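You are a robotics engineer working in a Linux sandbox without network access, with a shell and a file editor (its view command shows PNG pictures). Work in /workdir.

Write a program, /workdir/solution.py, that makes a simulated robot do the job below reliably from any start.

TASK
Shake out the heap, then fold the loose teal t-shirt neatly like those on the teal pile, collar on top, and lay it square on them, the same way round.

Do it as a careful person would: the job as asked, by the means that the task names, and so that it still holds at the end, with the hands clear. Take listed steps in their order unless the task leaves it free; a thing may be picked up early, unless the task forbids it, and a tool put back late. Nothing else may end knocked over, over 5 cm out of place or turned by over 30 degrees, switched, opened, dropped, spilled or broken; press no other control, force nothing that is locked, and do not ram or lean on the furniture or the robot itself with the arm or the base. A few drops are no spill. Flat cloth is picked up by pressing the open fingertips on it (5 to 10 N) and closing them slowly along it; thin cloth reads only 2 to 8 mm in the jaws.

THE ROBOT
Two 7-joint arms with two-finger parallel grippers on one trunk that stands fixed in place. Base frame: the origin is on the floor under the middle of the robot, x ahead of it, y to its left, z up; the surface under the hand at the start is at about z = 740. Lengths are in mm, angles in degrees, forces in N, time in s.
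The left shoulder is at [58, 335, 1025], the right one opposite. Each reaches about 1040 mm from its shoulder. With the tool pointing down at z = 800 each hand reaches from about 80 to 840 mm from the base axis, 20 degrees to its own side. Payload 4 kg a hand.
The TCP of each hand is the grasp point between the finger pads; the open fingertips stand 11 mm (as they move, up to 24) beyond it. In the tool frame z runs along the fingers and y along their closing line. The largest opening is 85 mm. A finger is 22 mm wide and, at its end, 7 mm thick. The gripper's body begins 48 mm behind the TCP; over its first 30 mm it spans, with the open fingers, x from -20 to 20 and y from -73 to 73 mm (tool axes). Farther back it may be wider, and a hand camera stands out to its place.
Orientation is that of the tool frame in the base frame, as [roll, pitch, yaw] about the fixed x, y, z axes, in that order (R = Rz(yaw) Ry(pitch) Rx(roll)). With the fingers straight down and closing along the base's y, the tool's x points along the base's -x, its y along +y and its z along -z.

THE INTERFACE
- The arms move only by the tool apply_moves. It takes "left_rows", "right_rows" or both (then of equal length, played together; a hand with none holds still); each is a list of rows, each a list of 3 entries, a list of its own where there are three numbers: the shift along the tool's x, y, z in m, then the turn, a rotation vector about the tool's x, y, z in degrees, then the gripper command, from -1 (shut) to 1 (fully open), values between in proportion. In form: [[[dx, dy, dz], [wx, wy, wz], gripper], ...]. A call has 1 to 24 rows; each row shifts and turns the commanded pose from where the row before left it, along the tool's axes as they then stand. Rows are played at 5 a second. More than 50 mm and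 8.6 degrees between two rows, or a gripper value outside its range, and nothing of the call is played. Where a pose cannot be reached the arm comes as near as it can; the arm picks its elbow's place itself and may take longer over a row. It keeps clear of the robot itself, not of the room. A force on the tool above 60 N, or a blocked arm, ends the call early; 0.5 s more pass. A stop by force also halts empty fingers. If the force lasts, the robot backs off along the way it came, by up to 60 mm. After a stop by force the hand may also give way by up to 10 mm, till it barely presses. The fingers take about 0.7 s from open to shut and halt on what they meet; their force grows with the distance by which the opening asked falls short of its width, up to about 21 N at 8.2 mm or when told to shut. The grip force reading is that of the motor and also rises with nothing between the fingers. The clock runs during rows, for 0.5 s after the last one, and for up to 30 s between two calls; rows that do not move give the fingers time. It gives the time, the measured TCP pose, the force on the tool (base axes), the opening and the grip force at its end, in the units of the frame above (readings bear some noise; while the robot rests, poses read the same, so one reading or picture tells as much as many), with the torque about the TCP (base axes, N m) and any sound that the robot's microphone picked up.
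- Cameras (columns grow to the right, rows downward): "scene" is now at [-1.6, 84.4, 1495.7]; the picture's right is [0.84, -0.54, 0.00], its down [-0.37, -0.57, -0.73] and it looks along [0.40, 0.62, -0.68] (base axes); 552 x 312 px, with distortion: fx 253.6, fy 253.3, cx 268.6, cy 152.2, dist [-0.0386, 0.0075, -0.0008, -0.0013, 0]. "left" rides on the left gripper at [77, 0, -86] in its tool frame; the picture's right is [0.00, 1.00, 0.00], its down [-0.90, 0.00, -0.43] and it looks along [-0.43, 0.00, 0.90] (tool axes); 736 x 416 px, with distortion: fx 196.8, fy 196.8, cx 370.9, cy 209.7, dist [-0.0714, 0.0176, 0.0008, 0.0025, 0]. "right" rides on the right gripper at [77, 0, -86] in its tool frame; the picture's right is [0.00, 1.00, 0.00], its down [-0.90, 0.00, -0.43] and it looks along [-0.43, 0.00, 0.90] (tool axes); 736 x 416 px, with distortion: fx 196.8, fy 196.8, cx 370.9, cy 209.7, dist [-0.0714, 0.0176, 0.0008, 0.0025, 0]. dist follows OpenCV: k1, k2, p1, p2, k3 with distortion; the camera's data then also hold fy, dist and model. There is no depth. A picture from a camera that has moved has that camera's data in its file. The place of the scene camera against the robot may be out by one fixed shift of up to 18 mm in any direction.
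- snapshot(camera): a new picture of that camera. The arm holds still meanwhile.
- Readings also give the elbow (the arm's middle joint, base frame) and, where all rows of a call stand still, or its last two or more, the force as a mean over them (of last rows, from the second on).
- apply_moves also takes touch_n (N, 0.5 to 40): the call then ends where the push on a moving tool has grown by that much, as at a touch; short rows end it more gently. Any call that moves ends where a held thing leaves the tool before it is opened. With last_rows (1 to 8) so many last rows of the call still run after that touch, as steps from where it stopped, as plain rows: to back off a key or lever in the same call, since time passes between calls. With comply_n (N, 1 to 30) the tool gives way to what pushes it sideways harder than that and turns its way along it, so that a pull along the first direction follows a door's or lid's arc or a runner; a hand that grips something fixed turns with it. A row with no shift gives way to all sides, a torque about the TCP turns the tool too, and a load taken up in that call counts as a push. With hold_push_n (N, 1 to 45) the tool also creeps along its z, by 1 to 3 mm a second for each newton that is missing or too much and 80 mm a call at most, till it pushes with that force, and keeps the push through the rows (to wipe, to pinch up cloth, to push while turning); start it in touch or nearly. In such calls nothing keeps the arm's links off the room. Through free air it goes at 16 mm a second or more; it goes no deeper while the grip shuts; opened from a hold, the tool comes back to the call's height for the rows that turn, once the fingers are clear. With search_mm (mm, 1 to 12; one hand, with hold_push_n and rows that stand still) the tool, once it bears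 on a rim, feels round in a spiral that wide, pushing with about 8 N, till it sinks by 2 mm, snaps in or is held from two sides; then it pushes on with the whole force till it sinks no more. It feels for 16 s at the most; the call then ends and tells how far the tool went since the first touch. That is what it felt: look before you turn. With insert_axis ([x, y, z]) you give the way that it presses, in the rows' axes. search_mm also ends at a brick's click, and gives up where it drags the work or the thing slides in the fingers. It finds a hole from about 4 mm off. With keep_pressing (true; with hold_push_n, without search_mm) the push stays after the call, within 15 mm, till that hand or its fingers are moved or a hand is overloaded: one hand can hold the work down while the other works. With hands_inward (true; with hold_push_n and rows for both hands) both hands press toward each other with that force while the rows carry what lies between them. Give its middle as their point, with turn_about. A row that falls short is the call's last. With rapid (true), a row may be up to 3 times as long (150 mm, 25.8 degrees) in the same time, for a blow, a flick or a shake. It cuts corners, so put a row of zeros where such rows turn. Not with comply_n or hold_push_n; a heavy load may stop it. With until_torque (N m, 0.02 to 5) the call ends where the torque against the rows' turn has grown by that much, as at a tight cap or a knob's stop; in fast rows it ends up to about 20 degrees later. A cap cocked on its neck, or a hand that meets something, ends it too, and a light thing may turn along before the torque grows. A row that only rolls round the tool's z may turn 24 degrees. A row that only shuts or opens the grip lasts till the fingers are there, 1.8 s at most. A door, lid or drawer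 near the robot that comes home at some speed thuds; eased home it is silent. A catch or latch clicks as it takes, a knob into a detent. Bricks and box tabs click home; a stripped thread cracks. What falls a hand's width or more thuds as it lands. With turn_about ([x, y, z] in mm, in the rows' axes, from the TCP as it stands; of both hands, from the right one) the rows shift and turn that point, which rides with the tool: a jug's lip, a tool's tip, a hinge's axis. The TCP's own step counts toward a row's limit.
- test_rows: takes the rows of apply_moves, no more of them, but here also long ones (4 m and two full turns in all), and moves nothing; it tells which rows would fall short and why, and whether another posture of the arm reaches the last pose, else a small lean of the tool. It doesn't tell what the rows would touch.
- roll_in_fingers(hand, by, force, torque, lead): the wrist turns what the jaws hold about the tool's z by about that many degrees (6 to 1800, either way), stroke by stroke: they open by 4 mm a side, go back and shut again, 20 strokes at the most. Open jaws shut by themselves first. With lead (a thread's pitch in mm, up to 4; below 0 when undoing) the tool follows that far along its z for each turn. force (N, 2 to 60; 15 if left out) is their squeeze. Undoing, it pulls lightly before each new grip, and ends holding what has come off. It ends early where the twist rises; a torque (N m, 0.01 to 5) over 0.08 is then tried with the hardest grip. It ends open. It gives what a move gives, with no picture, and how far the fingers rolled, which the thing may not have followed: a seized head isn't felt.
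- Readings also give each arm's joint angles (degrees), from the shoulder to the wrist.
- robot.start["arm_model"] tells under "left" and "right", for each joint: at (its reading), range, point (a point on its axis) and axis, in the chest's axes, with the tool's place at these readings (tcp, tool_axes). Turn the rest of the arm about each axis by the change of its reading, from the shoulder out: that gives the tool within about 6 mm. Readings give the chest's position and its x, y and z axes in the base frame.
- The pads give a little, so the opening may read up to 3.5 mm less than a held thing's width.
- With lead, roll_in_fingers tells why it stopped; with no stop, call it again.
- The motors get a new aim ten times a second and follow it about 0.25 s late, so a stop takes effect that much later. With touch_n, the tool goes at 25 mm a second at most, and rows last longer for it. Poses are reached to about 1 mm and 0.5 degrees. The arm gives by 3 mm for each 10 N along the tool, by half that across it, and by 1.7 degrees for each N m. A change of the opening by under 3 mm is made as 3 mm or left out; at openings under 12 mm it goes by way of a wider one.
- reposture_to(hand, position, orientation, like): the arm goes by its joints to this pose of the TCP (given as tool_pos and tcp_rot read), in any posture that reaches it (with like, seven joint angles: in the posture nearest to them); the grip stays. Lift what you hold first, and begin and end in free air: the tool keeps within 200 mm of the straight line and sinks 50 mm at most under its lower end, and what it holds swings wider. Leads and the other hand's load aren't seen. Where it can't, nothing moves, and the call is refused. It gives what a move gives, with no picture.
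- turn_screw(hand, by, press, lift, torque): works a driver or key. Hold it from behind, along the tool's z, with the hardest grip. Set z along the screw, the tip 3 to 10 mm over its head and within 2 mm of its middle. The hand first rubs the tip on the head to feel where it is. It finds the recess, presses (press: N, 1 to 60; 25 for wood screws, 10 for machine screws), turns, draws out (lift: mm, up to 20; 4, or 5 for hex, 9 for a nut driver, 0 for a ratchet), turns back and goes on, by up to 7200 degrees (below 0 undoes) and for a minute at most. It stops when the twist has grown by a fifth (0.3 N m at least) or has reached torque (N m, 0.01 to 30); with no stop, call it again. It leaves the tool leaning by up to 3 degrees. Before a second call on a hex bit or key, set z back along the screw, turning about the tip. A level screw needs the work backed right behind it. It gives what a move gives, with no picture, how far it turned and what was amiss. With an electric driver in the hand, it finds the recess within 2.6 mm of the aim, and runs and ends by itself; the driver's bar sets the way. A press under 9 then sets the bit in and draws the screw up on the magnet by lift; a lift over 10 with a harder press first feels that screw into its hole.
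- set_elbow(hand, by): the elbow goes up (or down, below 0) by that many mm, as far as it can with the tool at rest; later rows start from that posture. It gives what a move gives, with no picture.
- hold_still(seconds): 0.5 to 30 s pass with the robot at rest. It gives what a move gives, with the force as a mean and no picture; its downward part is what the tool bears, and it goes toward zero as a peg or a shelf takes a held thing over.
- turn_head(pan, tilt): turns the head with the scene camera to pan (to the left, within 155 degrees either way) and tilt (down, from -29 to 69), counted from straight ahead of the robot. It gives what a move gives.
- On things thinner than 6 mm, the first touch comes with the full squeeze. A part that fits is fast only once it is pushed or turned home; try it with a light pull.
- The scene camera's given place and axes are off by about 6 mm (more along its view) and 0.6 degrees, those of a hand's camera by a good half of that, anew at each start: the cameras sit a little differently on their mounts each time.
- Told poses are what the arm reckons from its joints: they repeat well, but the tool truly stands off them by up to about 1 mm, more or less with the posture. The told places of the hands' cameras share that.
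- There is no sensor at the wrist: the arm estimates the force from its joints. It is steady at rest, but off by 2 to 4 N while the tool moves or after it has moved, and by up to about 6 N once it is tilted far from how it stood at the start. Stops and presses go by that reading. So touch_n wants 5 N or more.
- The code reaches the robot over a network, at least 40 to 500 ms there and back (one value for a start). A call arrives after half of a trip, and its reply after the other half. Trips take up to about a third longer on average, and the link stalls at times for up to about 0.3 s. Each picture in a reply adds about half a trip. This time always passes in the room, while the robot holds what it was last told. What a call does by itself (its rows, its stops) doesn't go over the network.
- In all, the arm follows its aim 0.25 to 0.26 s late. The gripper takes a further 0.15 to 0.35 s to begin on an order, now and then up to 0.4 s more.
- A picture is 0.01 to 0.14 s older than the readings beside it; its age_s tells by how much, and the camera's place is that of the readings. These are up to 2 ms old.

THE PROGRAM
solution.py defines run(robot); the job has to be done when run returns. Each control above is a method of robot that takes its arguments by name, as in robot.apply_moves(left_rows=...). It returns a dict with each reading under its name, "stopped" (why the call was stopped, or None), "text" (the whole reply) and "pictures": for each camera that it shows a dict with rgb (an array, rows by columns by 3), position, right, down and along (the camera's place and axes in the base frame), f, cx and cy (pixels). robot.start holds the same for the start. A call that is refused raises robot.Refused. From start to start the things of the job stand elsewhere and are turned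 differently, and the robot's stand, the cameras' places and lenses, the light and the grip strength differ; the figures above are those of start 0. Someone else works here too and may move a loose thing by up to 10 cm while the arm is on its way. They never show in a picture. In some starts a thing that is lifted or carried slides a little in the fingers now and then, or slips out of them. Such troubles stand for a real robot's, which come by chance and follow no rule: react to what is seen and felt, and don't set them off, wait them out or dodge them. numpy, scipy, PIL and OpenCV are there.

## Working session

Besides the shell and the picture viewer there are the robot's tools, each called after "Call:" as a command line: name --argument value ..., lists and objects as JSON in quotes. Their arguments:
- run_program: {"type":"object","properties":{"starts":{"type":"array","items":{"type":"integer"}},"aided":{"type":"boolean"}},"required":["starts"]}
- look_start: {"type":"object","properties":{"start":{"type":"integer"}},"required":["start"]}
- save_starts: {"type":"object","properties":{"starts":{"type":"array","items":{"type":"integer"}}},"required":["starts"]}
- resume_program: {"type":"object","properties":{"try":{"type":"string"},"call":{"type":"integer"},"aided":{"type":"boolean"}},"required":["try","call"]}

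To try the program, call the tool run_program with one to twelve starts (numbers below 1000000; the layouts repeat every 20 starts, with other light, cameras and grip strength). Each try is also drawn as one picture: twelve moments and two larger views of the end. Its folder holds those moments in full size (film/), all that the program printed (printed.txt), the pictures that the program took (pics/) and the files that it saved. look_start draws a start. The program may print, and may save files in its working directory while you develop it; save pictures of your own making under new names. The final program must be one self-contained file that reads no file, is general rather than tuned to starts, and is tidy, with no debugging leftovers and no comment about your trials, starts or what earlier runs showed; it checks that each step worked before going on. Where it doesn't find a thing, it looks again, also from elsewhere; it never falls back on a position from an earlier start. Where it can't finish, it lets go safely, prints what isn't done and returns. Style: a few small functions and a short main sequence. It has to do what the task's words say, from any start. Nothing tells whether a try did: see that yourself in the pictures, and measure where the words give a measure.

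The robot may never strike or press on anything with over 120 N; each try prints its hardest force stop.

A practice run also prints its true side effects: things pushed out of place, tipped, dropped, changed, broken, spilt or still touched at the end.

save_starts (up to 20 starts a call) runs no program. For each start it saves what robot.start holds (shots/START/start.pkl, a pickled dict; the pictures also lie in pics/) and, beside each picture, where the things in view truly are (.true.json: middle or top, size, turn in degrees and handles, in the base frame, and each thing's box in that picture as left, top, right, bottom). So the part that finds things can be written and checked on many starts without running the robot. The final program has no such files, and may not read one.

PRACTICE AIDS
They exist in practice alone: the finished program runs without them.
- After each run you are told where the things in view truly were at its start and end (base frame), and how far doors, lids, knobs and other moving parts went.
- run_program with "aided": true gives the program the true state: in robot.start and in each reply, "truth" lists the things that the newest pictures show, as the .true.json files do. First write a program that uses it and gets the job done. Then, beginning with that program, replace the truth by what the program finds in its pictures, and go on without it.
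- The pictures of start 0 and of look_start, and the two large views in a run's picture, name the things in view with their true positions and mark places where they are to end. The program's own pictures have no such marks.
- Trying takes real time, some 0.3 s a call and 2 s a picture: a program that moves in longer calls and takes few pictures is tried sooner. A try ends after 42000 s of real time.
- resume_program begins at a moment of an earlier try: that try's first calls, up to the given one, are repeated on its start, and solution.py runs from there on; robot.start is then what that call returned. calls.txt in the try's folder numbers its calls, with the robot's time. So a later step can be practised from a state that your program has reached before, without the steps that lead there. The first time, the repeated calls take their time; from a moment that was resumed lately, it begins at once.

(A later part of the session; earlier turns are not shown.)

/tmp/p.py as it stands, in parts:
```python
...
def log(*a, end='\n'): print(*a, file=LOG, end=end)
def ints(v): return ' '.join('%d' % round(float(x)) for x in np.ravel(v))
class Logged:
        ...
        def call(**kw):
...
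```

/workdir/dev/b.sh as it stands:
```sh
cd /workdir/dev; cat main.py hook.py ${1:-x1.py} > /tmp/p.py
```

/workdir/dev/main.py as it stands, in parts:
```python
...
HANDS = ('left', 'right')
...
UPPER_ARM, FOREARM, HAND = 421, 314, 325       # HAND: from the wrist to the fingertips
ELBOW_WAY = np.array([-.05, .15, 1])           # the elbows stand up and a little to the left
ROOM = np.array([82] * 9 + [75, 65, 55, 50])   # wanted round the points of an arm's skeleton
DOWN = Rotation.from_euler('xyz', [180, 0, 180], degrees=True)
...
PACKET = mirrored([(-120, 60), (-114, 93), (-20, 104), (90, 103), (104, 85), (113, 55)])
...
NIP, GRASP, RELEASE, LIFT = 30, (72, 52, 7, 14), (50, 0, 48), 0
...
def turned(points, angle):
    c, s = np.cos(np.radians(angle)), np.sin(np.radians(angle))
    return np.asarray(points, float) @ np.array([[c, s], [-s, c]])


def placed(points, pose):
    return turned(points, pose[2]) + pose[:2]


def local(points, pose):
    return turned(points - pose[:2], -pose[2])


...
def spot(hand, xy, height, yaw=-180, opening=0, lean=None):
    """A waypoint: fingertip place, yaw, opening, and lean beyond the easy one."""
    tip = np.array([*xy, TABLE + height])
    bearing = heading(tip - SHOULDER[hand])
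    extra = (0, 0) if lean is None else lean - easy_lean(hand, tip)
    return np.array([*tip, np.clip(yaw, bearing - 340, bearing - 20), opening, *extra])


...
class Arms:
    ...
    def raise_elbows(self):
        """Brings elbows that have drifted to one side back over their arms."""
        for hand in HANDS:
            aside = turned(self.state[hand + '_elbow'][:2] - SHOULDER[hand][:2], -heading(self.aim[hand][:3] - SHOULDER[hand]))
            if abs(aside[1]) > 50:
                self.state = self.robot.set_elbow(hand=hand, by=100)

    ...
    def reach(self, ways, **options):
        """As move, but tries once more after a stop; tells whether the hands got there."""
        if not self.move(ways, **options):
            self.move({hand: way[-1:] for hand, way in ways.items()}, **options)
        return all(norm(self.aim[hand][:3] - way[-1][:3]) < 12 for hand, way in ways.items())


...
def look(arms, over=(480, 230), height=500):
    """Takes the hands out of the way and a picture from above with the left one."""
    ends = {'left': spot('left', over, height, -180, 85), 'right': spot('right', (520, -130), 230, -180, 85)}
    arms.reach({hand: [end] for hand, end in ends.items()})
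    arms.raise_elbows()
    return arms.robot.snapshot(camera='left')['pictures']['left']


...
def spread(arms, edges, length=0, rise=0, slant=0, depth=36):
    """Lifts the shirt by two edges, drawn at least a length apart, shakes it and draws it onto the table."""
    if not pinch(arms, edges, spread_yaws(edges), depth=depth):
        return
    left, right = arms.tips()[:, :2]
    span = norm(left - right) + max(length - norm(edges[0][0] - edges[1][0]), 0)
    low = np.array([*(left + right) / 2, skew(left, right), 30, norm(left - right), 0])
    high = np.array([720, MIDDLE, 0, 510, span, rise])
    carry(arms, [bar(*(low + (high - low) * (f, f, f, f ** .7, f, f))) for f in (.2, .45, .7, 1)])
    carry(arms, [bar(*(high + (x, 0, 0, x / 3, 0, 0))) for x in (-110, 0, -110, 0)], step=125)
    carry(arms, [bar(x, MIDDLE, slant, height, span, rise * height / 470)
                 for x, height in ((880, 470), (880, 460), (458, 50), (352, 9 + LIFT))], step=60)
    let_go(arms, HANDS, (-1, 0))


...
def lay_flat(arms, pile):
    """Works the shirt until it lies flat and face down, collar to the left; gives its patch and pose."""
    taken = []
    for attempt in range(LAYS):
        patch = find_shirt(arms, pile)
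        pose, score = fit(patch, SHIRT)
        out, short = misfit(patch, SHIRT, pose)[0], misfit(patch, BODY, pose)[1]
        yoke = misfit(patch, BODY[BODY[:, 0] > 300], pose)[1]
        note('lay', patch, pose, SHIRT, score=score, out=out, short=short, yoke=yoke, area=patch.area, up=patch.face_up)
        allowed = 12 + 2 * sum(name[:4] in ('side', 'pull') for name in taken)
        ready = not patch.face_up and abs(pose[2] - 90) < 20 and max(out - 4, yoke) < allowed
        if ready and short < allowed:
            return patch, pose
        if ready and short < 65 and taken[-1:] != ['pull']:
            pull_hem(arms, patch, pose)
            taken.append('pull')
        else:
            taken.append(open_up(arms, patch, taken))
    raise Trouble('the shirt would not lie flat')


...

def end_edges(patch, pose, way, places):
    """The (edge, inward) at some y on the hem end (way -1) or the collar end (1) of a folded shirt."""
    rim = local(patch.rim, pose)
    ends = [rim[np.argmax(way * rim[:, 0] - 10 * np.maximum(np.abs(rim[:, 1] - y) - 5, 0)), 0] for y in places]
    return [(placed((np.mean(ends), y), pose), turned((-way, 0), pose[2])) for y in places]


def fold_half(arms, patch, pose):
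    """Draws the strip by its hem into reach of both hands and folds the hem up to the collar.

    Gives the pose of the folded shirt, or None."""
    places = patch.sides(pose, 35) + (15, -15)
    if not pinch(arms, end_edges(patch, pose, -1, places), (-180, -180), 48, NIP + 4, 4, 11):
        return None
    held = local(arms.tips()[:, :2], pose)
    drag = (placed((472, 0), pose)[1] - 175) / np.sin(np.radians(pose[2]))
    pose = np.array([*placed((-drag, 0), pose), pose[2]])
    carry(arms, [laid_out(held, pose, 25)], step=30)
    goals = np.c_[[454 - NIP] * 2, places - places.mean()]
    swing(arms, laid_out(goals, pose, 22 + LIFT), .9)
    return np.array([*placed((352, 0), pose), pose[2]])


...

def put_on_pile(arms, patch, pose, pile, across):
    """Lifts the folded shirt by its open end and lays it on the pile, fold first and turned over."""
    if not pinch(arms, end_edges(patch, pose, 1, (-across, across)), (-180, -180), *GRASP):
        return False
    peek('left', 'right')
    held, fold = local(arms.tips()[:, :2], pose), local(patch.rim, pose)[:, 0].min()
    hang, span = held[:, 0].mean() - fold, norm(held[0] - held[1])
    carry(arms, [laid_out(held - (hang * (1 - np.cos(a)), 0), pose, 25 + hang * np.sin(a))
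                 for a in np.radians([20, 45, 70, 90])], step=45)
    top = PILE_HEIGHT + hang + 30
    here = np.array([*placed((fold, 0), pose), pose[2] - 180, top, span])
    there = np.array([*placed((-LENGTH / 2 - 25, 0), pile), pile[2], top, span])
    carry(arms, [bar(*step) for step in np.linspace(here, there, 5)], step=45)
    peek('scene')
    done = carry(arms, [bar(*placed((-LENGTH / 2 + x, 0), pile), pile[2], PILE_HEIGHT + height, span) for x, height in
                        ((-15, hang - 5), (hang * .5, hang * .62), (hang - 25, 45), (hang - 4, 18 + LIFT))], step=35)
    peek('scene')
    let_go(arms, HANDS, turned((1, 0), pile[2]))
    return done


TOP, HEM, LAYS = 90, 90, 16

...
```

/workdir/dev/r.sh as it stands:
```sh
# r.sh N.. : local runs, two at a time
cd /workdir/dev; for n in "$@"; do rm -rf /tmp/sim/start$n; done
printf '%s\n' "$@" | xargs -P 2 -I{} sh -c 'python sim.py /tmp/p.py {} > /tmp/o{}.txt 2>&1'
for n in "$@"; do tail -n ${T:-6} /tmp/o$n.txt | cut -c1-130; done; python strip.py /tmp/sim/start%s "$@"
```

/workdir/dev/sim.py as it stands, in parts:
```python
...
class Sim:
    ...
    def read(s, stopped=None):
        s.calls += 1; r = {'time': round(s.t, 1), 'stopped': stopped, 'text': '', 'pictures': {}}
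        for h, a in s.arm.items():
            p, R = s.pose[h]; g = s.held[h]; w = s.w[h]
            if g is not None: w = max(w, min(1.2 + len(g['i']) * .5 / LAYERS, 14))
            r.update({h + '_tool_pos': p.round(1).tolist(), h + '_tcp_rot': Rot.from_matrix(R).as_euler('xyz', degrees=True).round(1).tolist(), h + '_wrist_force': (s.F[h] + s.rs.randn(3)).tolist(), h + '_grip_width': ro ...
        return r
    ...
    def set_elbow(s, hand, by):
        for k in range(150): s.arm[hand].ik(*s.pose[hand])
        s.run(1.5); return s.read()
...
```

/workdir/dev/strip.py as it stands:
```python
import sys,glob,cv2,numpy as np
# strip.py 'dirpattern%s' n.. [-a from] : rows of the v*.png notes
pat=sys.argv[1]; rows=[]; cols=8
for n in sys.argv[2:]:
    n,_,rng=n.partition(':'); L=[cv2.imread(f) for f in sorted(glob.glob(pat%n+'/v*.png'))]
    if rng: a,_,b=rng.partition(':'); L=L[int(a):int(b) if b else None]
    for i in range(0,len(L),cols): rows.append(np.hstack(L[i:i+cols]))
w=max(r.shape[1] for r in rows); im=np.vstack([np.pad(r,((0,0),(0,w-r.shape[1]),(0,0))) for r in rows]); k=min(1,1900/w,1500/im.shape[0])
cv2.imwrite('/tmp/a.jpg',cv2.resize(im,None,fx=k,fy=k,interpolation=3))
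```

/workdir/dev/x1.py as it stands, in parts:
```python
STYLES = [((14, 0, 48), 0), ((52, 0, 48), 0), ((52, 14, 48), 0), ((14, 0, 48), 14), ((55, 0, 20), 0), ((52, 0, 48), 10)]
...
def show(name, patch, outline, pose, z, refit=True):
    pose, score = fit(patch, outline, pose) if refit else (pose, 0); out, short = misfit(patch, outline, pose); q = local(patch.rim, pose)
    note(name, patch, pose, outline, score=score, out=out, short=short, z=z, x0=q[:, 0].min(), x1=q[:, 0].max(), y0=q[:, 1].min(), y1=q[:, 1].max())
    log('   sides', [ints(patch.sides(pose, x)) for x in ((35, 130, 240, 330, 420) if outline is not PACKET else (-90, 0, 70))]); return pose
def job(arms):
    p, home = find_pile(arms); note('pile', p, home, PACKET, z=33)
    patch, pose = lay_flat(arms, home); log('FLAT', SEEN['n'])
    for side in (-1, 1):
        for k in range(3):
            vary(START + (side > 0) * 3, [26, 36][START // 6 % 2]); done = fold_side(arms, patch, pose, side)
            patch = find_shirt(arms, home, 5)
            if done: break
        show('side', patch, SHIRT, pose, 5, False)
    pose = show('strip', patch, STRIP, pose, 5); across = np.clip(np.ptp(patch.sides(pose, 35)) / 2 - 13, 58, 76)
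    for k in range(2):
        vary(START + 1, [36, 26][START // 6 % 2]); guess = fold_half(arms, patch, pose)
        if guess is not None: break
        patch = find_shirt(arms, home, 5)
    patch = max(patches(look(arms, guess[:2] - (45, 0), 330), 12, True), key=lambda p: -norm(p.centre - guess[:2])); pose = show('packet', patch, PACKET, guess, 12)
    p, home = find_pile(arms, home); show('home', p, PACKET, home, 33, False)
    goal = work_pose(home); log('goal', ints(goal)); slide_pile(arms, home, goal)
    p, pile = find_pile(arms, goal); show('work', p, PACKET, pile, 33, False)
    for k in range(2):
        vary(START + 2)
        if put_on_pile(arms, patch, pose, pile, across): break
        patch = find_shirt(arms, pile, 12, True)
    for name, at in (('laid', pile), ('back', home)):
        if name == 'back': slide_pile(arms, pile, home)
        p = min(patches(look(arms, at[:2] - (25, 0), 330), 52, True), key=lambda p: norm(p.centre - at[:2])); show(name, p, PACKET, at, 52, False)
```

```bash
cd /workdir; for s in 0 1; do cut -c1-175 runs/011_start$s/log.txt | sed 's/ F [-0-9]* [-0-9]* [-0-9]*//g; s/real [0-9]* //'; done; grep -c NOTE runs/011_start2/log.txt; grep NOTE runs/011_start2/log.txt | cut -c1-200; cd dev; python ac.py 011 | cut -c1-150 | head
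```

```text
c1  16 dt 3.8 t 4 | L 479 230 1251 w 85.2 q 7 17 -11 48 4 111 -16 | R 520 -130 980 w 85.2 q 46 32 39 81 -20 74 -6 
c2 set_elbow 0 dt 1.3 t 5 | R 520 -130 981 w 85.2 q 43 31 32 81 -17 73 -9 
   NOTE right hand out of reach, approached as far as the arm can: row 1
HOLD (550, 430, -85)
c3  9 dt 2.7 t 8 | L 382 30 942 w 42.4 q 41 20 -15 107 25 49 -77 | R 771 61 939 w 42.4 q 45 56 32 52 -22 44 -9 
   NOTE left hand out of reach, approached as far as the arm can: row 7 (row 7: the arm would meet the other arm; short by 7.0 mm and 0.0 degrees)
c4  5 dt 3.0 t 11 | L 479 232 1250 w 85.2 q 7 17 -10 48 3 110 -15 | R 521 -130 980 w 85.2 q 33 29 15 80 -8 71 -17 
HOLD (730, 190, 180)
c5  9 dt 4.0 t 15 | L 359 -65 897 w 41.6 q 73 28 3 110 49 38 -105 | R 708 30 897 w 41.6 q 39 54 16 53 -5 55 -27 
c6  3 dt 1.3 t 16 | L 357 -64 868 w 41.6 q 75 32 5 112 52 35 -111 | R 709 29 868 w 41.6 q 39 57 16 52 -5 55 -27 
c7  7 dt 2.1 t 18 | L 357 -43 866 w 0.0 q 75 30 7 116 54 32 -112 | R 706 50 866 w 0.0 q 40 57 16 52 -5 53 -28 
c8  1 dt 1.0 t 19 | L 357 -43 892 w 0.0 q 73 27 5 114 50 36 -107 | R 707 49 891 w 0.0 q 41 55 16 52 -4 54 -28 
c9  14 dt 4.8 t 24 | L 706 370 1270 w 0.0 q -18 25 -29 47 17 73 104 | R 704 5 1266 w 0.0 q 44 28 34 52 -25 57 -117 
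c10  11 dt 3.6 t 28 | L 480 230 1249 w 85.2 q 12 16 -2 49 1 109 -14 | R 521 -132 981 w 85.2 q 32 29 15 80 -7 72 -17 
HOLD (320, 190, 0)
c11  10 dt 4.2 t 32 | L 667 444 897 w 42.0 q -42 39 -31 104 -23 9 58 | R 316 336 898 w 42.4 q 80 49 9 64 12 49 -48 
c12  3 dt 1.4 t 33 | L 669 444 867 w 42.0 q -43 43 -32 104 -22 4 60 | R 318 336 868 w 42.4 q 80 52 9 64 12 47 -49 
c13  7 dt 2.1 t 35 | L 663 425 866 w 0.0 q -41 42 -33 107 -23 2 59 | R 327 322 867 w 0.0 q 78 51 8 64 12 48 -47 
c14  1 dt 0.9 t 36 | L 662 425 891 w 0.0 q -41 39 -32 106 -23 6 57 | R 326 322 892 w 0.0 q 79 49 10 64 11 50 -46 
c15  11 dt 4.5 t 41 | L 705 372 1269 w 0.0 q 5 22 17 50 -10 71 -52 | R 704 4 1266 w 0.0 q 20 27 -14 50 10 55 76 
c16  11 dt 3.6 t 44 | L 479 230 1251 w 85.2 q 15 16 4 49 -1 110 -12 | R 521 -130 980 w 85.2 q 27 29 7 80 -4 71 -20 
c1  16 dt 3.8 t 4 | L 479 229 1250 w 85.1 q 12 17 -3 49 1 110 -14 | R 520 -131 980 w 85.1 q 48 33 42 81 -22 75 -5 
c2 set_elbow 0 dt 1.8 t 6 | R 520 -130 980 w 85.1 q 34 29 17 80 -9 72 -16 
   NOTE right hand out of reach, approached as far as the arm can: row 1
PULL
## hold pull  ['659 -34', '339 1'] 
c3  9 dt 2.6 t 8 | L 656 -23 896 w 41.9 q 31 54 -3 49 6 68 -28 | R 338 10 896 w 41.6 q 61 26 11 104 -2 49 -55 
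c4  3 dt 1.3 t 10 | L 656 -23 867 w 41.9 q 31 57 -3 48 6 68 -28 | R 339 9 866 w 41.6 q 61 29 11 106 -2 44 -55 
c5  7 dt 2.1 t 12 | L 659 -3 866 w 0.0 q 30 57 -3 49 6 69 -26 | R 340 31 865 w 0.0 q 62 31 10 102 -3 45 -56 
c6  1 dt 0.9 t 12 | L 658 -3 890 w 0.0 q 30 54 -3 49 6 70 -26 | R 341 31 890 w 0.0 q 62 28 11 101 -2 49 -56 
c7  5 dt 1.9 t 14 | L 658 -18 874 w 0.0 q 29 55 -4 51 4 66 -26 | R 342 12 873 w 0.0 q 55 28 8 105 -8 45 -48 
## release  ['660 -20', '342 14', '-10 -99'] sweep=50.00 rise=0.00 opening=48.00 h=9.00 nip=30.00
c8  8 dt 2.9 t 17 | L 652 2 996 w 48.6 q 27 45 -4 50 4 72 -24 | R 338 -106 994 w 48.0 q 45 13 10 102 -5 70 -38 
c9  5 dt 2.4 t 20 | L 480 229 1250 w 85.1 q 12 17 -2 49 1 110 -14 | R 520 -129 979 w 85.1 q 32 30 14 80 -7 72 -18 
HALF
c10  9 dt 3.3 t 23 | L 575 -16 897 w 48.0 q 33 54 -3 48 4 84 -32 | R 421 -1 899 w 48.3 q 58 26 13 106 6 35 -54 
c11  3 dt 1.3 t 24 | L 575 -16 867 w 48.0 q 33 56 -3 50 4 80 -31 | R 422 -1 868 w 48.3 q 58 29 14 108 6 30 -56 
c12  7 dt 2.1 t 26 | L 578 7 866 w 0.0 q 31 54 -3 54 4 77 -29 | R 423 23 867 w 0.0 q 60 31 14 105 6 32 -57 
c13  1 dt 0.9 t 27 | L 578 7 891 w 0.0 q 31 53 -3 52 4 81 -29 | R 422 23 893 w 0.0 q 60 28 14 103 6 36 -57 
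c14  10 dt 3.4 t 31 | L 547 -256 884 w 0.0 q 30 60 -22 53 -14 50 -26 | R 401 -260 889 w 0.0 q 3 20 2 116 -16 49 6 
c15  15 dt 4.7 t 35 | L 594 124 886 w 0.0 q 7 49 -15 65 -3 72 -10 | R 439 133 886 w 0.0 q 52 42 -3 77 10 54 -63 
## release  ['588 120', '442 135', '11 99'] sweep=50.00 rise=0.00 opening=48.00 h=22.00 nip=30.00
c16  8 dt 3.4 t 39 | L 599 243 1007 w 48.6 q -4 42 -14 55 -4 91 -2 | R 444 115 1007 w 48.6 q 50 34 -3 67 8 71 -59 
c17  4 dt 2.3 t 41 | L 479 230 1250 w 84.8 q 6 17 -12 48 4 110 -16 | R 520 -129 981 w 85.1 q 21 29 -4 80 2 71 -25 
PUT
c18  8 dt 3.1 t 44 | L 588 144 894 w 72.0 q 8 44 -14 72 2 68 -16 | R 440 155 897 w 72.0 q 63 47 2 67 21 65 -73 
c19  3 dt 1.4 t 46 | L 585 141 864 w 72.0 q 8 46 -14 74 2 63 -15 | R 440 155 865 w 72.0 q 64 49 3 69 22 62 -75 
c20  7 dt 2.1 t 48 | L 584 107 869 w 0.0 q 12 46 -13 72 2 64 -18 | R 436 121 870 w 0.0 q 63 45 3 77 22 58 -75 
c21  1 dt 0.8 t 48 | L 584 107 893 w 0.0 q 12 45 -13 70 2 68 -18 | R 435 121 895 w 0.0 q 63 43 3 76 22 61 -74 
c22  8 dt 3.3 t 52 | L 565 -62 1064 w 0.0 q 18 42 -20 49 -12 80 -27 | R 420 -60 1066 w 0.0 q 36 13 -4 89 4 69 -44 
c23  18 dt 5.1 t 57 | L 354 452 1112 w 0.0 q -16 15 10 80 -1 105 -55 | R 313 302 1108 w 0.0 q 58 37 -24 50 18 71 5 
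c24  10 dt 3.5 t 60 | L 537 411 924 w 0.0 q -9 30 5 89 -6 61 -65 | R 503 265 921 w 0.0 q 45 53 -22 52 22 57 18 
## release  ['537 410', '508 271', '98 -21'] sweep=50.00 rise=0.00 opening=48.00 h=59.45 nip=30.00
c25  8 dt 3.5 t 64 | L 587 470 1044 w 48.6 q -13 34 7 60 -6 87 -62 | R 551 185 1043 w 48.6 q 36 43 -24 52 19 65 26 
c26  8 dt 3.0 t 67 | L 480 232 1251 w 85.1 q 6 18 -12 48 4 111 -16 | R 521 -129 982 w 85.1 q 19 30 -8 79 5 72 -27 
3
   NOTE left hand out of reach, approached as far as the arm can: row 1
   NOTE right hand out of reach, approached as far as the arm can: row 1
   NOTE left hand out of reach, approached as far as the arm can: row 1
start2 c15 [(85, 'fing', 'cam'), (91, 'hand', 'cam')]  547 -258 886 402 -261 888 [ 392.  168. 1226.] [ 211. -335. 1418.]
start1 c22 [(99, 'hand', 'cam'), (101, 'fing', 'cam')]  565 -62 1064 420 -60 1066 [ 328.  249. 1339.] [ 139. -279. 1435.]
start2 c24 [(100, 'hand', 'cam'), (102, 'fing', 'cam')]  566 -61 1063 421 -58 1066 [ 344.  271. 1330.] [ 146. -276. 1433.]
start1 c14 [(102, 'fing', 'cam'), (105, 'hand', 'cam')]  547 -256 884 401 -260 889 [ 377.  153. 1237.] [ 204. -328. 1420.]
start2 c26 [(102, 'hand', 'cam'), (107, 'fing', 'cam')]  505 434 925 533 290 921 [ 246.  375. 1400.] [ 318.  -98. 1262.]
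start0 c3 [(106, 'fore', 'fore'), (106, 'hand', 'fore')] STOP 382 30 942 771 61 939 [ 171.  241. 1421.] [ 313.  -86. 1257.]
start1 c11 [(107, 'hand', 'cam'), (114, 'fing', 'cam')]  575 -16 867 422 -1 868 [ 355.  145. 1260.] [ 174. -159. 1392.]
start1 c18 [(108, 'hand', 'cam'), (115, 'fing', 'cam')]  588 144 894 440 155 897 [ 349.  295. 1328.] [ 205.  -58. 1312.]
start2 c12 [(109, 'hand', 'cam'), (115, 'fing', 'cam')]  576 -17 867 422 0 868 [ 388.  184. 1244.] [ 174. -159. 1392.]
start1 c12 [(114, 'hand', 'cam'), (119, 'fing', 'cam')]  578 7 866 423 23 867 [ 354.  159. 1272.] [ 174. -144. 1385.]
```

```bash
cd /workdir/dev; python - <<'E'
s=open('main.py').read()
s=s.replace("np.array([-.05, .15, 1])           #","np.array([-.08, .22, 1])           #").replace("[82] * 9 + [75, 65, 55, 50]","[88] * 9 + [78, 66, 57, 52]")
s=s.replace("""        for hand in HANDS:
            aside = turned(""","""        for hand in HANDS * 2:
            aside = turned(""").replace("if abs(aside[1]) > 50:","if abs(aside[1]) > 55:")
s=s.replace("(458, 50), (352, 9 + LIFT)","(468, 50), (364, 9 + LIFT)").replace("allowed = 12 + 2 * sum","allowed = 11 + 3 * sum").replace("TOP, HEM, LAYS = 90, 90, 16","TOP, HEM, LAYS = 90, 90, 14")
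s=s.replace("""    ends = {'left': spot('left', over, height, -180, 85), 'right': spot('right', (520, -130), 230, -180, 85)}
    arms.reach({hand: [end] for hand, end in ends.items()})
""","""    arms.reach({'left': [spot('left', over, height, -180, 85)],
                'right': [spot('right', (520, min(over[1] - 330, -130)), 230, -180, 85)]})
""")
open('main.py','w').write(s)
E
sh b.sh; LAYERS=1 sh r.sh 12 13 | cut -c1-110; grep -h -A8 'Trace\|TROUB' /tmp/sim/start1[23]/log.txt | head -20;for n in 12 13; do grep '## hold' /tmp/sim/start$n/log.txt | awk '{printf "%s%s ", $3, ($3=="side"?$4:"")}'; echo; done; cp /tmp/p.py ../solution.py; cp main.py main_r012.py; cp x1.py x1_r012.py
```

```text
== start 12 sim 218 awake 104 real 47
  !! trunk t 97 call 48 left [ 110.   28. 1313.]
  !! singularleft t 99 call 49 [  84.   47.   24.  116.   66.   11. -126.]
== start 13 sim 246 awake 118 real 55
heap tip corner side1 side1 
heap tip ends corner side-1 side1 
```

View /tmp/a.jpg

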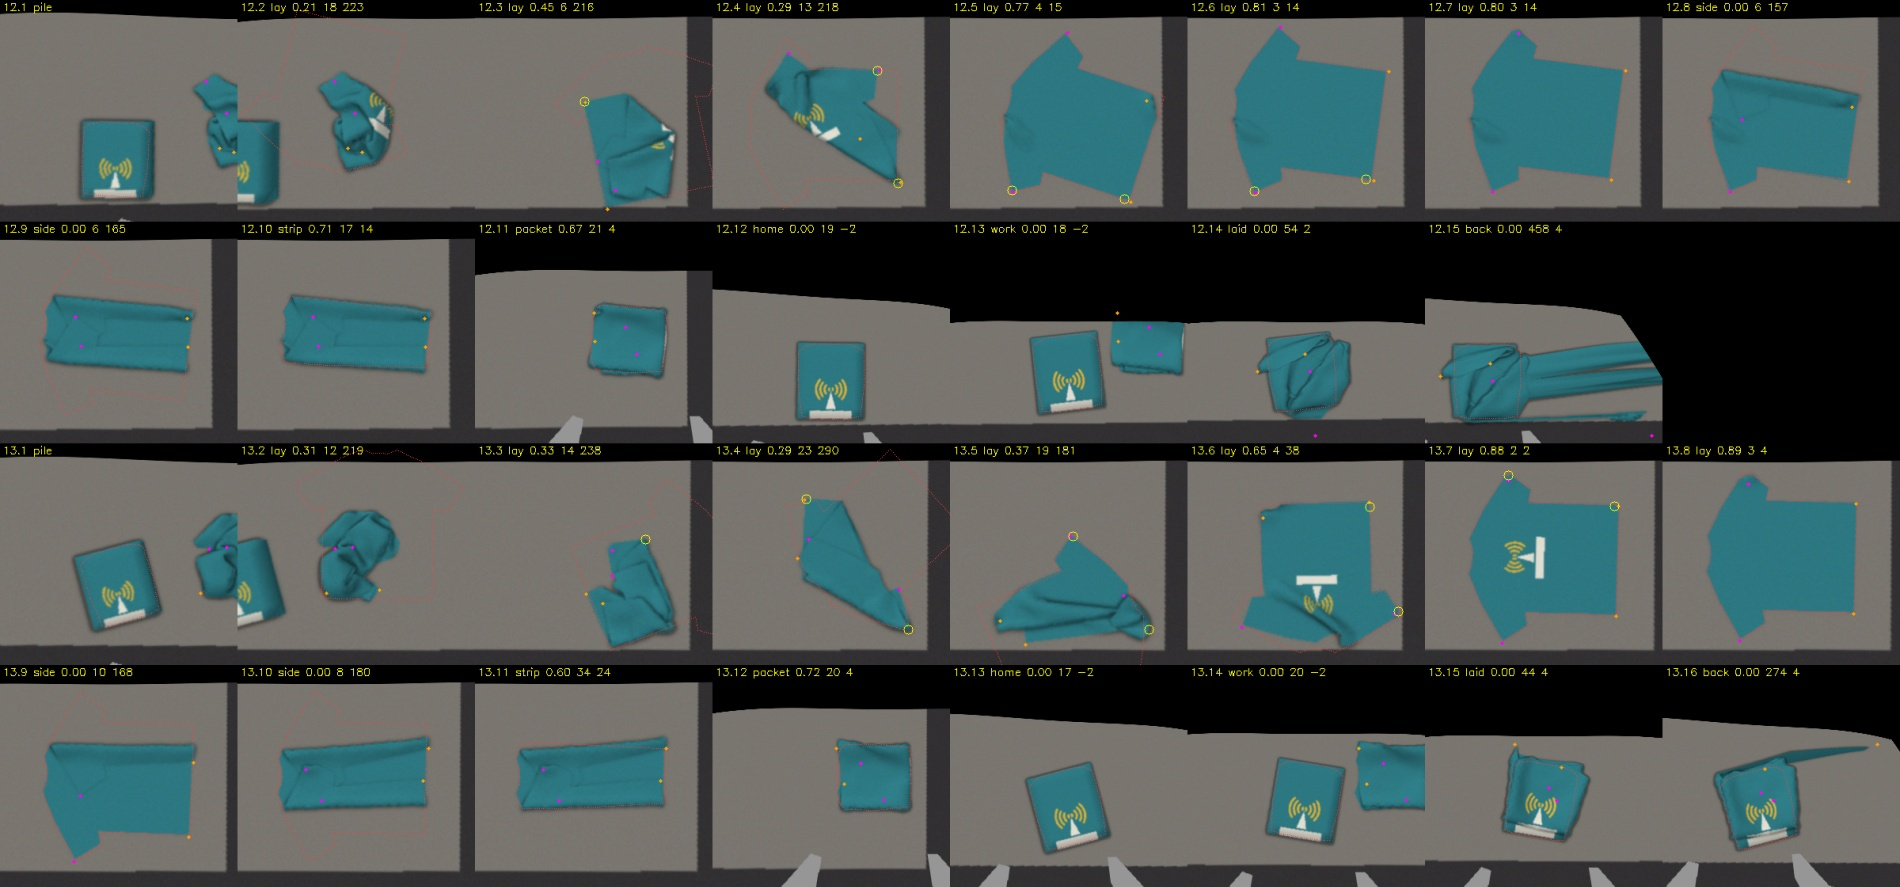

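```bash
cd /workdir/dev; python - <<'E'
s=open('main.py').read()
s=s.replace("def end_edges(patch, pose, way, places):","def end_edges(patch, pose, way, places, limit=np.inf):").replace("placed((np.mean(ends), y), pose)","placed((min(np.mean(ends), limit), y), pose)")
s=s.replace("[454 - NIP]","[450 - NIP]").replace("def put_on_pile(arms, patch, pose, pile, across):","def put_on_pile(arms, patch, pose, pile, across, collar):").replace("end_edges(patch, pose, 1, (-across, across))","end_edges(patch, pose, 1, (-across, across), local(collar, pose)[0])")
open('main.py','w').write(s)
s=open('x1.py').read()
s=s.replace("put_on_pile(arms, patch, pose, pile, across)","put_on_pile(arms, patch, pose, pile, across, placed((120, 0), guess))").replace("pose = show('packet', patch, PACKET, guess, 12)","pose = show('packet', patch, PACKET, guess, 12); log('guess', ints(guess), 'across', across)")
open('x1.py','w').write(s)
E
sh b.sh; FLAT=1 LAYERS=1 sh r.sh 12 19 | cut -c1-110; grep -h -A8 'Trace\|TROUB' /tmp/sim/start1[29]/log.txt | head -20; grep -h 'guess\|## packet\|## laid' /tmp/sim/start1[29]/log.txt | cut -c1-140; cp /tmp/p.py ../solution.py; cp main.py main_r012.py; cp x1.py x1_r012.py
```

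```text
== start 12 sim 114 awake 42 real 20
  return _methods._mean(a, axis=axis, dtype=dtype,
  ret = ret.dtype.type(ret / rcount)
== start 19 sim 114 awake 40 real 19
Traceback (most recent call last):
  File "/tmp/p.py", line 740, in run
    try: job(arms)
         ~~~^^^^^^
  File "/tmp/p.py", line 772, in job
    p = min(patches(look(arms, at[:2] - (25, 0), 330), 52, True), key=lambda p: norm(p.centre - at[:2])); show(name, p, PACKET, at, 52, False)
ValueError: min() iterable argument is empty

## packet 568 79 94  score=0.66 out=19.58 short=2.00 z=12.00 x0=-122.67 x1=115.10 y0=-113.03 y1=116.58
guess 571 55 92 across 76.0
## laid 450 350 8  score=0.00 out=42.00 short=2.00 z=52.00 x0=-162.62 x1=115.38 y0=-109.80 y1=142.50
## packet 555 64 96  score=0.57 out=34.00 short=4.00 z=12.00 x0=-122.79 x1=115.48 y0=-106.66 y1=138.46
guess 557 55 94 across 76.0
## laid 450 347 5  score=0.00 out=130.00 short=4.00 z=52.00 x0=-134.65 x1=123.09 y0=-226.51 y1=107.53
```

```bash
cd /workdir/dev; FLAT=1 LAYERS=1 FILM=.6 T0=33 sh r.sh 19 >/dev/null 2>&1; python - <<'E'
import cv2,numpy as np
a=cv2.imread('/tmp/a.jpg'); f=cv2.imread('/tmp/sim/19.jpg'); k=1900/f.shape[1]; f=cv2.resize(f,None,fx=k,fy=k,interpolation=3)[:1000]; a=a[:230]
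cv2.imwrite('/tmp/a.jpg',np.vstack([np.pad(a,((0,0),(0,f.shape[1]-a.shape[1]),(0,0))),f]))
E
```

```text
(no output)
```

View /tmp/a.jpg

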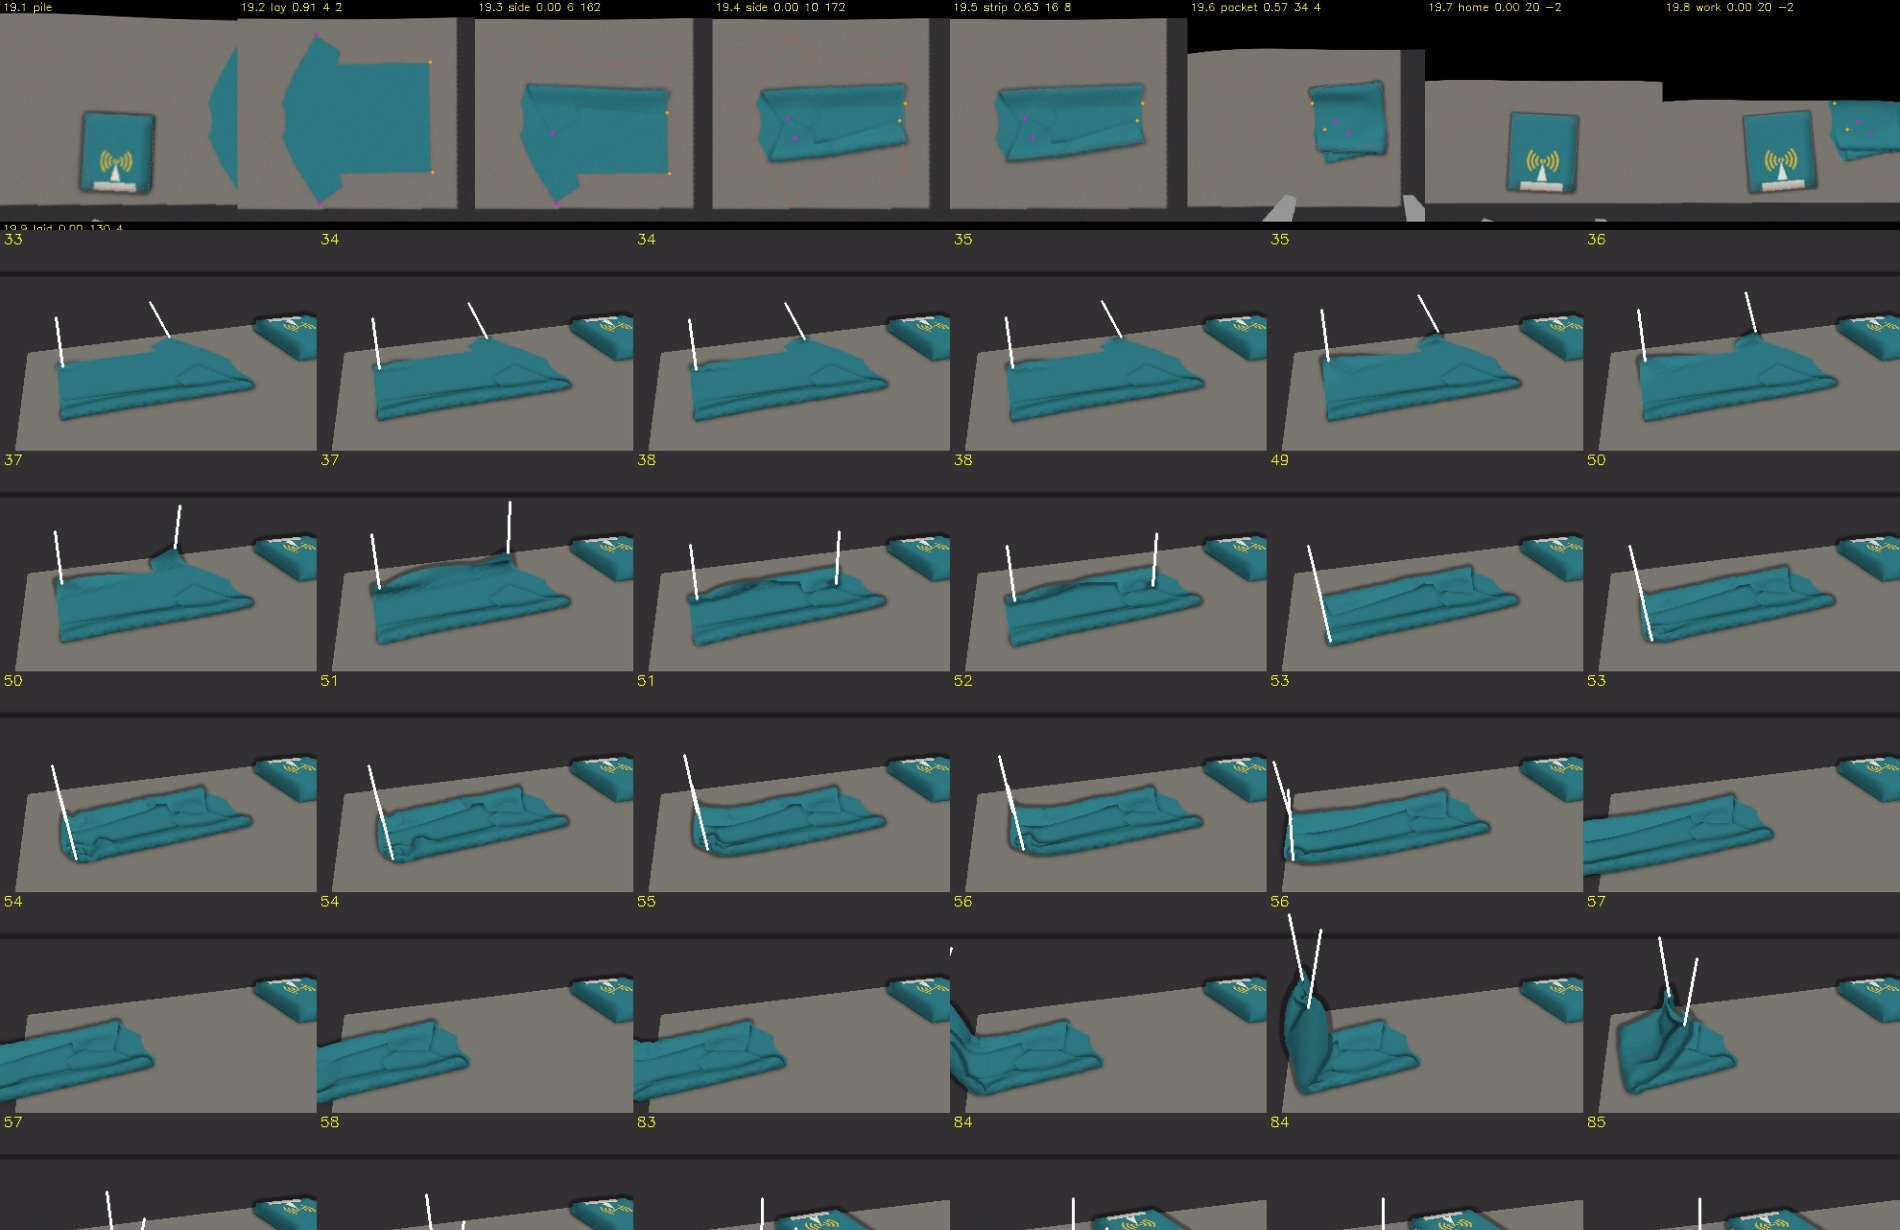

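Call:
run_program --starts '[12,13,14,15,16,17,18,19,20,21,22,23]' --aided true

```text
start 12: the program ran to its end; ended at 365 s after 141 calls; force stops 0; side effects: none; picture: runs/012_start12/film.png
truly, at the start (base frame, mm): teal t-shirt middle [535.0, 451.0, 772.0], its own corners (two of the hem, then the upper outer ends) [[479.0, 482.0, 742.0], [544.0, 445.0, 741.0], [582.0, 341.0, 741.0], [464.0, 406.0, 741.0]], the middle of its top edge [542.0, 333.0, 744.0], 18% lying open; folded teal t-shirt middle [421.0, 824.0, 771.0], turned -91.0 degrees; folded teal t-shirt middle [430.0, 826.0, 750.0], turned -94.0 degrees
truly, at the end (base frame, mm): teal t-shirt middle [426.0, 810.0, 796.0], its own corners (two of the hem, then the upper outer ends) [[519.0, 796.0, 794.0], [511.0, 780.0, 797.0], [451.0, 819.0, 802.0], [452.0, 811.0, 809.0]], the middle of its top edge [488.0, 804.0, 821.0], 25% lying open; folded teal t-shirt middle [422.0, 818.0, 771.0], turned -86.0 degrees; folded teal t-shirt middle [434.0, 813.0, 750.0], turned -86.0 degrees

start 13: the program ran to its end; ended at 332 s after 130 calls; force stops 0; side effects: none; picture: runs/012_start13/film.png
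truly, at the start (base frame, mm): teal t-shirt middle [563.0, 440.0, 772.0], its own corners (two of the hem, then the upper outer ends) [[609.0, 486.0, 742.0], [555.0, 433.0, 741.0], [444.0, 426.0, 741.0], [540.0, 521.0, 741.0]], the middle of its top edge [448.0, 467.0, 744.0], 18% lying open
truly, at the end (base frame, mm): teal t-shirt middle [470.0, 774.0, 797.0], its own corners (two of the hem, then the upper outer ends) [[579.0, 807.0, 795.0], [556.0, 772.0, 798.0], [483.0, 814.0, 794.0], [489.0, 748.0, 799.0]], the middle of its top edge [581.0, 777.0, 804.0], 25% lying open; folded teal t-shirt middle [471.0, 781.0, 771.0], turned -97.0 degrees; folded teal t-shirt middle [479.0, 769.0, 750.0], turned -97.0 degrees

start 14: the program ran to its end; ended at 297 s after 128 calls; force stops 0; side effects: none; picture: runs/012_start14/film.png
truly, at the start (base frame, mm): teal t-shirt middle [544.0, 416.0, 772.0], its own corners (two of the hem, then the upper outer ends) [[572.0, 358.0, 742.0], [539.0, 426.0, 741.0], [569.0, 534.0, 741.0], [628.0, 412.0, 741.0]], the middle of its top edge [607.0, 517.0, 744.0], 18% lying open; folded teal t-shirt middle [507.0, 717.0, 771.0], turned -58.0 degrees; folded teal t-shirt middle [513.0, 726.0, 750.0], turned -60.0 degrees
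truly, at the end (base frame, mm): teal t-shirt middle [492.0, 717.0, 798.0], its own corners (two of the hem, then the upper outer ends) [[558.0, 772.0, 813.0], [620.0, 721.0, 805.0], [448.0, 703.0, 799.0], [496.0, 670.0, 791.0]], the middle of its top edge [561.0, 776.0, 792.0], 26% lying open; folded teal t-shirt middle [504.0, 717.0, 771.0], turned -55.0 degrees; folded teal t-shirt middle [511.0, 718.0, 750.0], turned -56.0 degrees

start 15: the program ran to its end; ended at 458 s after 183 calls; force stops 0; side effects: none; picture: runs/012_start15/film.png
truly, at the start (base frame, mm): teal t-shirt middle [527.0, 441.0, 772.0], its own corners (two of the hem, then the upper outer ends) [[463.0, 432.0, 742.0], [538.0, 443.0, 741.0], [632.0, 384.0, 741.0], [499.0, 362.0, 741.0]], the middle of its top edge [605.0, 353.0, 744.0], 18% lying open; folded teal t-shirt middle [463.0, 717.0, 771.0], turned -90.0 degrees; folded teal t-shirt middle [472.0, 721.0, 750.0], turned -92.0 degrees
truly, at the end (base frame, mm): teal t-shirt middle [427.0, 692.0, 797.0], its own corners (two of the hem, then the upper outer ends) [[532.0, 791.0, 798.0], [537.0, 661.0, 792.0], [405.0, 716.0, 798.0], [328.0, 725.0, 819.0]], the middle of its top edge [470.0, 616.0, 816.0], 28% lying open; folded teal t-shirt middle [461.0, 723.0, 771.0], turned -88.0 degrees; folded teal t-shirt middle [471.0, 719.0, 750.0], turned -89.0 degrees

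start 16: the program ran to its end; ended at 353 s after 146 calls; force stops 0; side effects: none; picture: runs/012_start16/film.png
truly, at the start (base frame, mm): teal t-shirt middle [526.0, 439.0, 772.0], its own corners (two of the hem, then the upper outer ends) [[465.0, 420.0, 742.0], [537.0, 442.0, 741.0], [639.0, 397.0, 741.0], [510.0, 356.0, 741.0]], the middle of its top edge [617.0, 362.0, 744.0], 18% lying open
truly, at the end (base frame, mm): teal t-shirt middle [547.0, 197.0, 746.0], its own corners (two of the hem, then the upper outer ends) [[667.0, -55.0, 749.0], [378.0, -23.0, 742.0], [308.0, 367.0, 742.0], [817.0, 266.0, 748.0]], the middle of its top edge [589.0, 392.0, 742.0], 89% lying open; folded teal t-shirt middle [514.0, 746.0, 771.0], turned -87.0 degrees; folded teal t-shirt middle [524.0, 752.0, 750.0], turned -90.0 degrees

start 17: the program ran to its end; ended at 291 s after 131 calls; force stops 0; side effects: none; picture: runs/012_start17/film.png
truly, at the start (base frame, mm): teal t-shirt middle [563.0, 429.0, 772.0], its own corners (two of the hem, then the upper outer ends) [[626.0, 438.0, 742.0], [552.0, 428.0, 741.0], [458.0, 487.0, 741.0], [591.0, 508.0, 741.0]], the middle of its top edge [485.0, 518.0, 744.0], 18% lying open; folded teal t-shirt middle [452.0, 721.0, 771.0], turned -93.0 degrees; folded teal t-shirt middle [461.0, 722.0, 750.0], turned -95.0 degrees
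truly, at the end (base frame, mm): teal t-shirt middle [435.0, 729.0, 796.0], its own corners (two of the hem, then the upper outer ends) [[521.0, 752.0, 789.0], [541.0, 722.0, 797.0], [452.0, 757.0, 792.0], [428.0, 736.0, 793.0]], the middle of its top edge [546.0, 721.0, 805.0], 27% lying open; folded teal t-shirt middle [449.0, 722.0, 771.0], turned -89.0 degrees; folded teal t-shirt middle [457.0, 720.0, 750.0], turned -91.0 degrees

start 18: the program ran to its end; ended at 335 s after 145 calls; force stops 0; side effects: none; picture: runs/012_start18/film.png
truly, at the start (base frame, mm): teal t-shirt middle [526.0, 439.0, 772.0], its own corners (two of the hem, then the upper outer ends) [[464.0, 422.0, 742.0], [537.0, 442.0, 741.0], [638.0, 394.0, 741.0], [508.0, 357.0, 741.0]], the middle of its top edge [614.0, 360.0, 744.0], 18% lying open; folded teal t-shirt middle [513.0, 870.0, 771.0], turned -63.0 degrees; folded teal t-shirt middle [520.0, 879.0, 750.0], turned -66.0 degrees
truly, at the end (base frame, mm): teal t-shirt middle [513.0, 126.0, 744.0], its own corners (two of the hem, then the upper outer ends) [[611.0, -105.0, 741.0], [322.0, -67.0, 748.0], [300.0, 312.0, 747.0], [800.0, 168.0, 746.0]], the middle of its top edge [570.0, 336.0, 742.0], 92% lying open

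start 19: the program ran to its end; ended at 316 s after 141 calls; force stops 0; side effects: none; picture: runs/012_start19/film.png
truly, at the start (base frame, mm): teal t-shirt middle [542.0, 441.0, 770.0], its own corners (two of the hem, then the upper outer ends) [[532.0, 521.0, 742.0], [512.0, 440.0, 745.0], [459.0, 420.0, 741.0], [603.0, 526.0, 741.0]], the middle of its top edge [557.0, 341.0, 749.0], 17% lying open; folded teal t-shirt middle [444.0, 737.0, 771.0], turned -93.0 degrees; folded teal t-shirt middle [453.0, 738.0, 750.0], turned -95.0 degrees
truly, at the end (base frame, mm): teal t-shirt middle [416.0, 732.0, 797.0], its own corners (two of the hem, then the upper outer ends) [[503.0, 824.0, 795.0], [528.0, 724.0, 794.0], [422.0, 759.0, 789.0], [368.0, 743.0, 791.0]], the middle of its top edge [533.0, 738.0, 795.0], 26% lying open; folded teal t-shirt middle [433.0, 738.0, 771.0], turned -85.0 degrees; folded teal t-shirt middle [445.0, 732.0, 750.0], turned -85.0 degrees

start 20: the program ran to its end; ended at 406 s after 178 calls; force stops 0; side effects: none; picture: runs/012_start20/film.png
truly, at the start (base frame, mm): teal t-shirt middle [551.0, 436.0, 770.0], its own corners (two of the hem, then the upper outer ends) [[631.0, 429.0, 742.0], [557.0, 466.0, 745.0], [549.0, 522.0, 741.0], [621.0, 358.0, 741.0]], the middle of its top edge [451.0, 444.0, 749.0], 17% lying open; folded teal t-shirt middle [480.0, 846.0, 771.0], turned -68.0 degrees
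truly, at the end (base frame, mm): teal t-shirt middle [470.0, 847.0, 796.0], its own corners (two of the hem, then the upper outer ends) [[537.0, 932.0, 801.0], [578.0, 849.0, 807.0], [499.0, 852.0, 788.0], [479.0, 857.0, 810.0]], the middle of its top edge [570.0, 885.0, 817.0], 26% lying open; folded teal t-shirt middle [479.0, 846.0, 771.0], turned -66.0 degrees; folded teal t-shirt middle [489.0, 849.0, 750.0], turned -67.0 degrees

start 21: the program ran to its end; ended at 391 s after 173 calls; force stops 0; side effects: none; picture: runs/012_start21/film.png
truly, at the start (base frame, mm): teal t-shirt middle [540.0, 439.0, 770.0], its own corners (two of the hem, then the upper outer ends) [[500.0, 509.0, 742.0], [512.0, 427.0, 745.0], [471.0, 388.0, 741.0], [564.0, 541.0, 741.0]], the middle of its top edge [592.0, 353.0, 749.0], 17% lying open; folded teal t-shirt middle [453.0, 820.0, 771.0], turned -106.0 degrees; folded teal t-shirt middle [462.0, 819.0, 750.0], turned -108.0 degrees
truly, at the end (base frame, mm): teal t-shirt middle [456.0, 824.0, 796.0], its own corners (two of the hem, then the upper outer ends) [[566.0, 834.0, 793.0], [539.0, 785.0, 791.0], [504.0, 813.0, 788.0], [487.0, 887.0, 799.0]], the middle of its top edge [577.0, 804.0, 789.0], 26% lying open; folded teal t-shirt middle [450.0, 818.0, 771.0], turned -103.0 degrees; folded teal t-shirt middle [458.0, 809.0, 750.0], turned -104.0 degrees

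start 22: the program ran to its end; ended at 243 s after 96 calls; force stops 0; side effects: club pile was pushed out of place; picture: runs/012_start22/film.png
truly, at the start (base frame, mm): teal t-shirt middle [542.0, 441.0, 770.0], its own corners (two of the hem, then the upper outer ends) [[533.0, 521.0, 742.0], [512.0, 440.0, 745.0], [459.0, 421.0, 741.0], [604.0, 525.0, 741.0]], the middle of its top edge [556.0, 341.0, 749.0], 17% lying open
truly, at the end (base frame, mm): teal t-shirt middle [539.0, 57.0, 754.0], its own corners (two of the hem, then the upper outer ends) [[606.0, 162.0, 772.0], [543.0, 137.0, 746.0], [566.0, 96.0, 762.0], [509.0, 97.0, 745.0]], the middle of its top edge [542.0, 189.0, 742.0], 28% lying open

start 23: the program ran to its end; ended at 492 s after 192 calls; force stops 0; side effects: none; picture: runs/012_start23/film.png
truly, at the start (base frame, mm): teal t-shirt middle [545.0, 428.0, 770.0], its own corners (two of the hem, then the upper outer ends) [[524.0, 351.0, 742.0], [574.0, 417.0, 745.0], [630.0, 415.0, 741.0], [456.0, 374.0, 741.0]], the middle of its top edge [571.0, 526.0, 749.0], 18% lying open; folded teal t-shirt middle [464.0, 852.0, 771.0], turned -73.0 degrees; folded teal t-shirt middle [474.0, 865.0, 750.0], turned -76.0 degrees
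truly, at the end (base frame, mm): teal t-shirt middle [459.0, 841.0, 795.0], its own corners (two of the hem, then the upper outer ends) [[529.0, 914.0, 802.0], [566.0, 876.0, 805.0], [468.0, 882.0, 794.0], [448.0, 804.0, 804.0]], the middle of its top edge [558.0, 866.0, 801.0], 26% lying open; folded teal t-shirt middle [466.0, 847.0, 771.0], turned -71.0 degrees; folded teal t-shirt middle [479.0, 844.0, 750.0], turned -71.0 degrees
```

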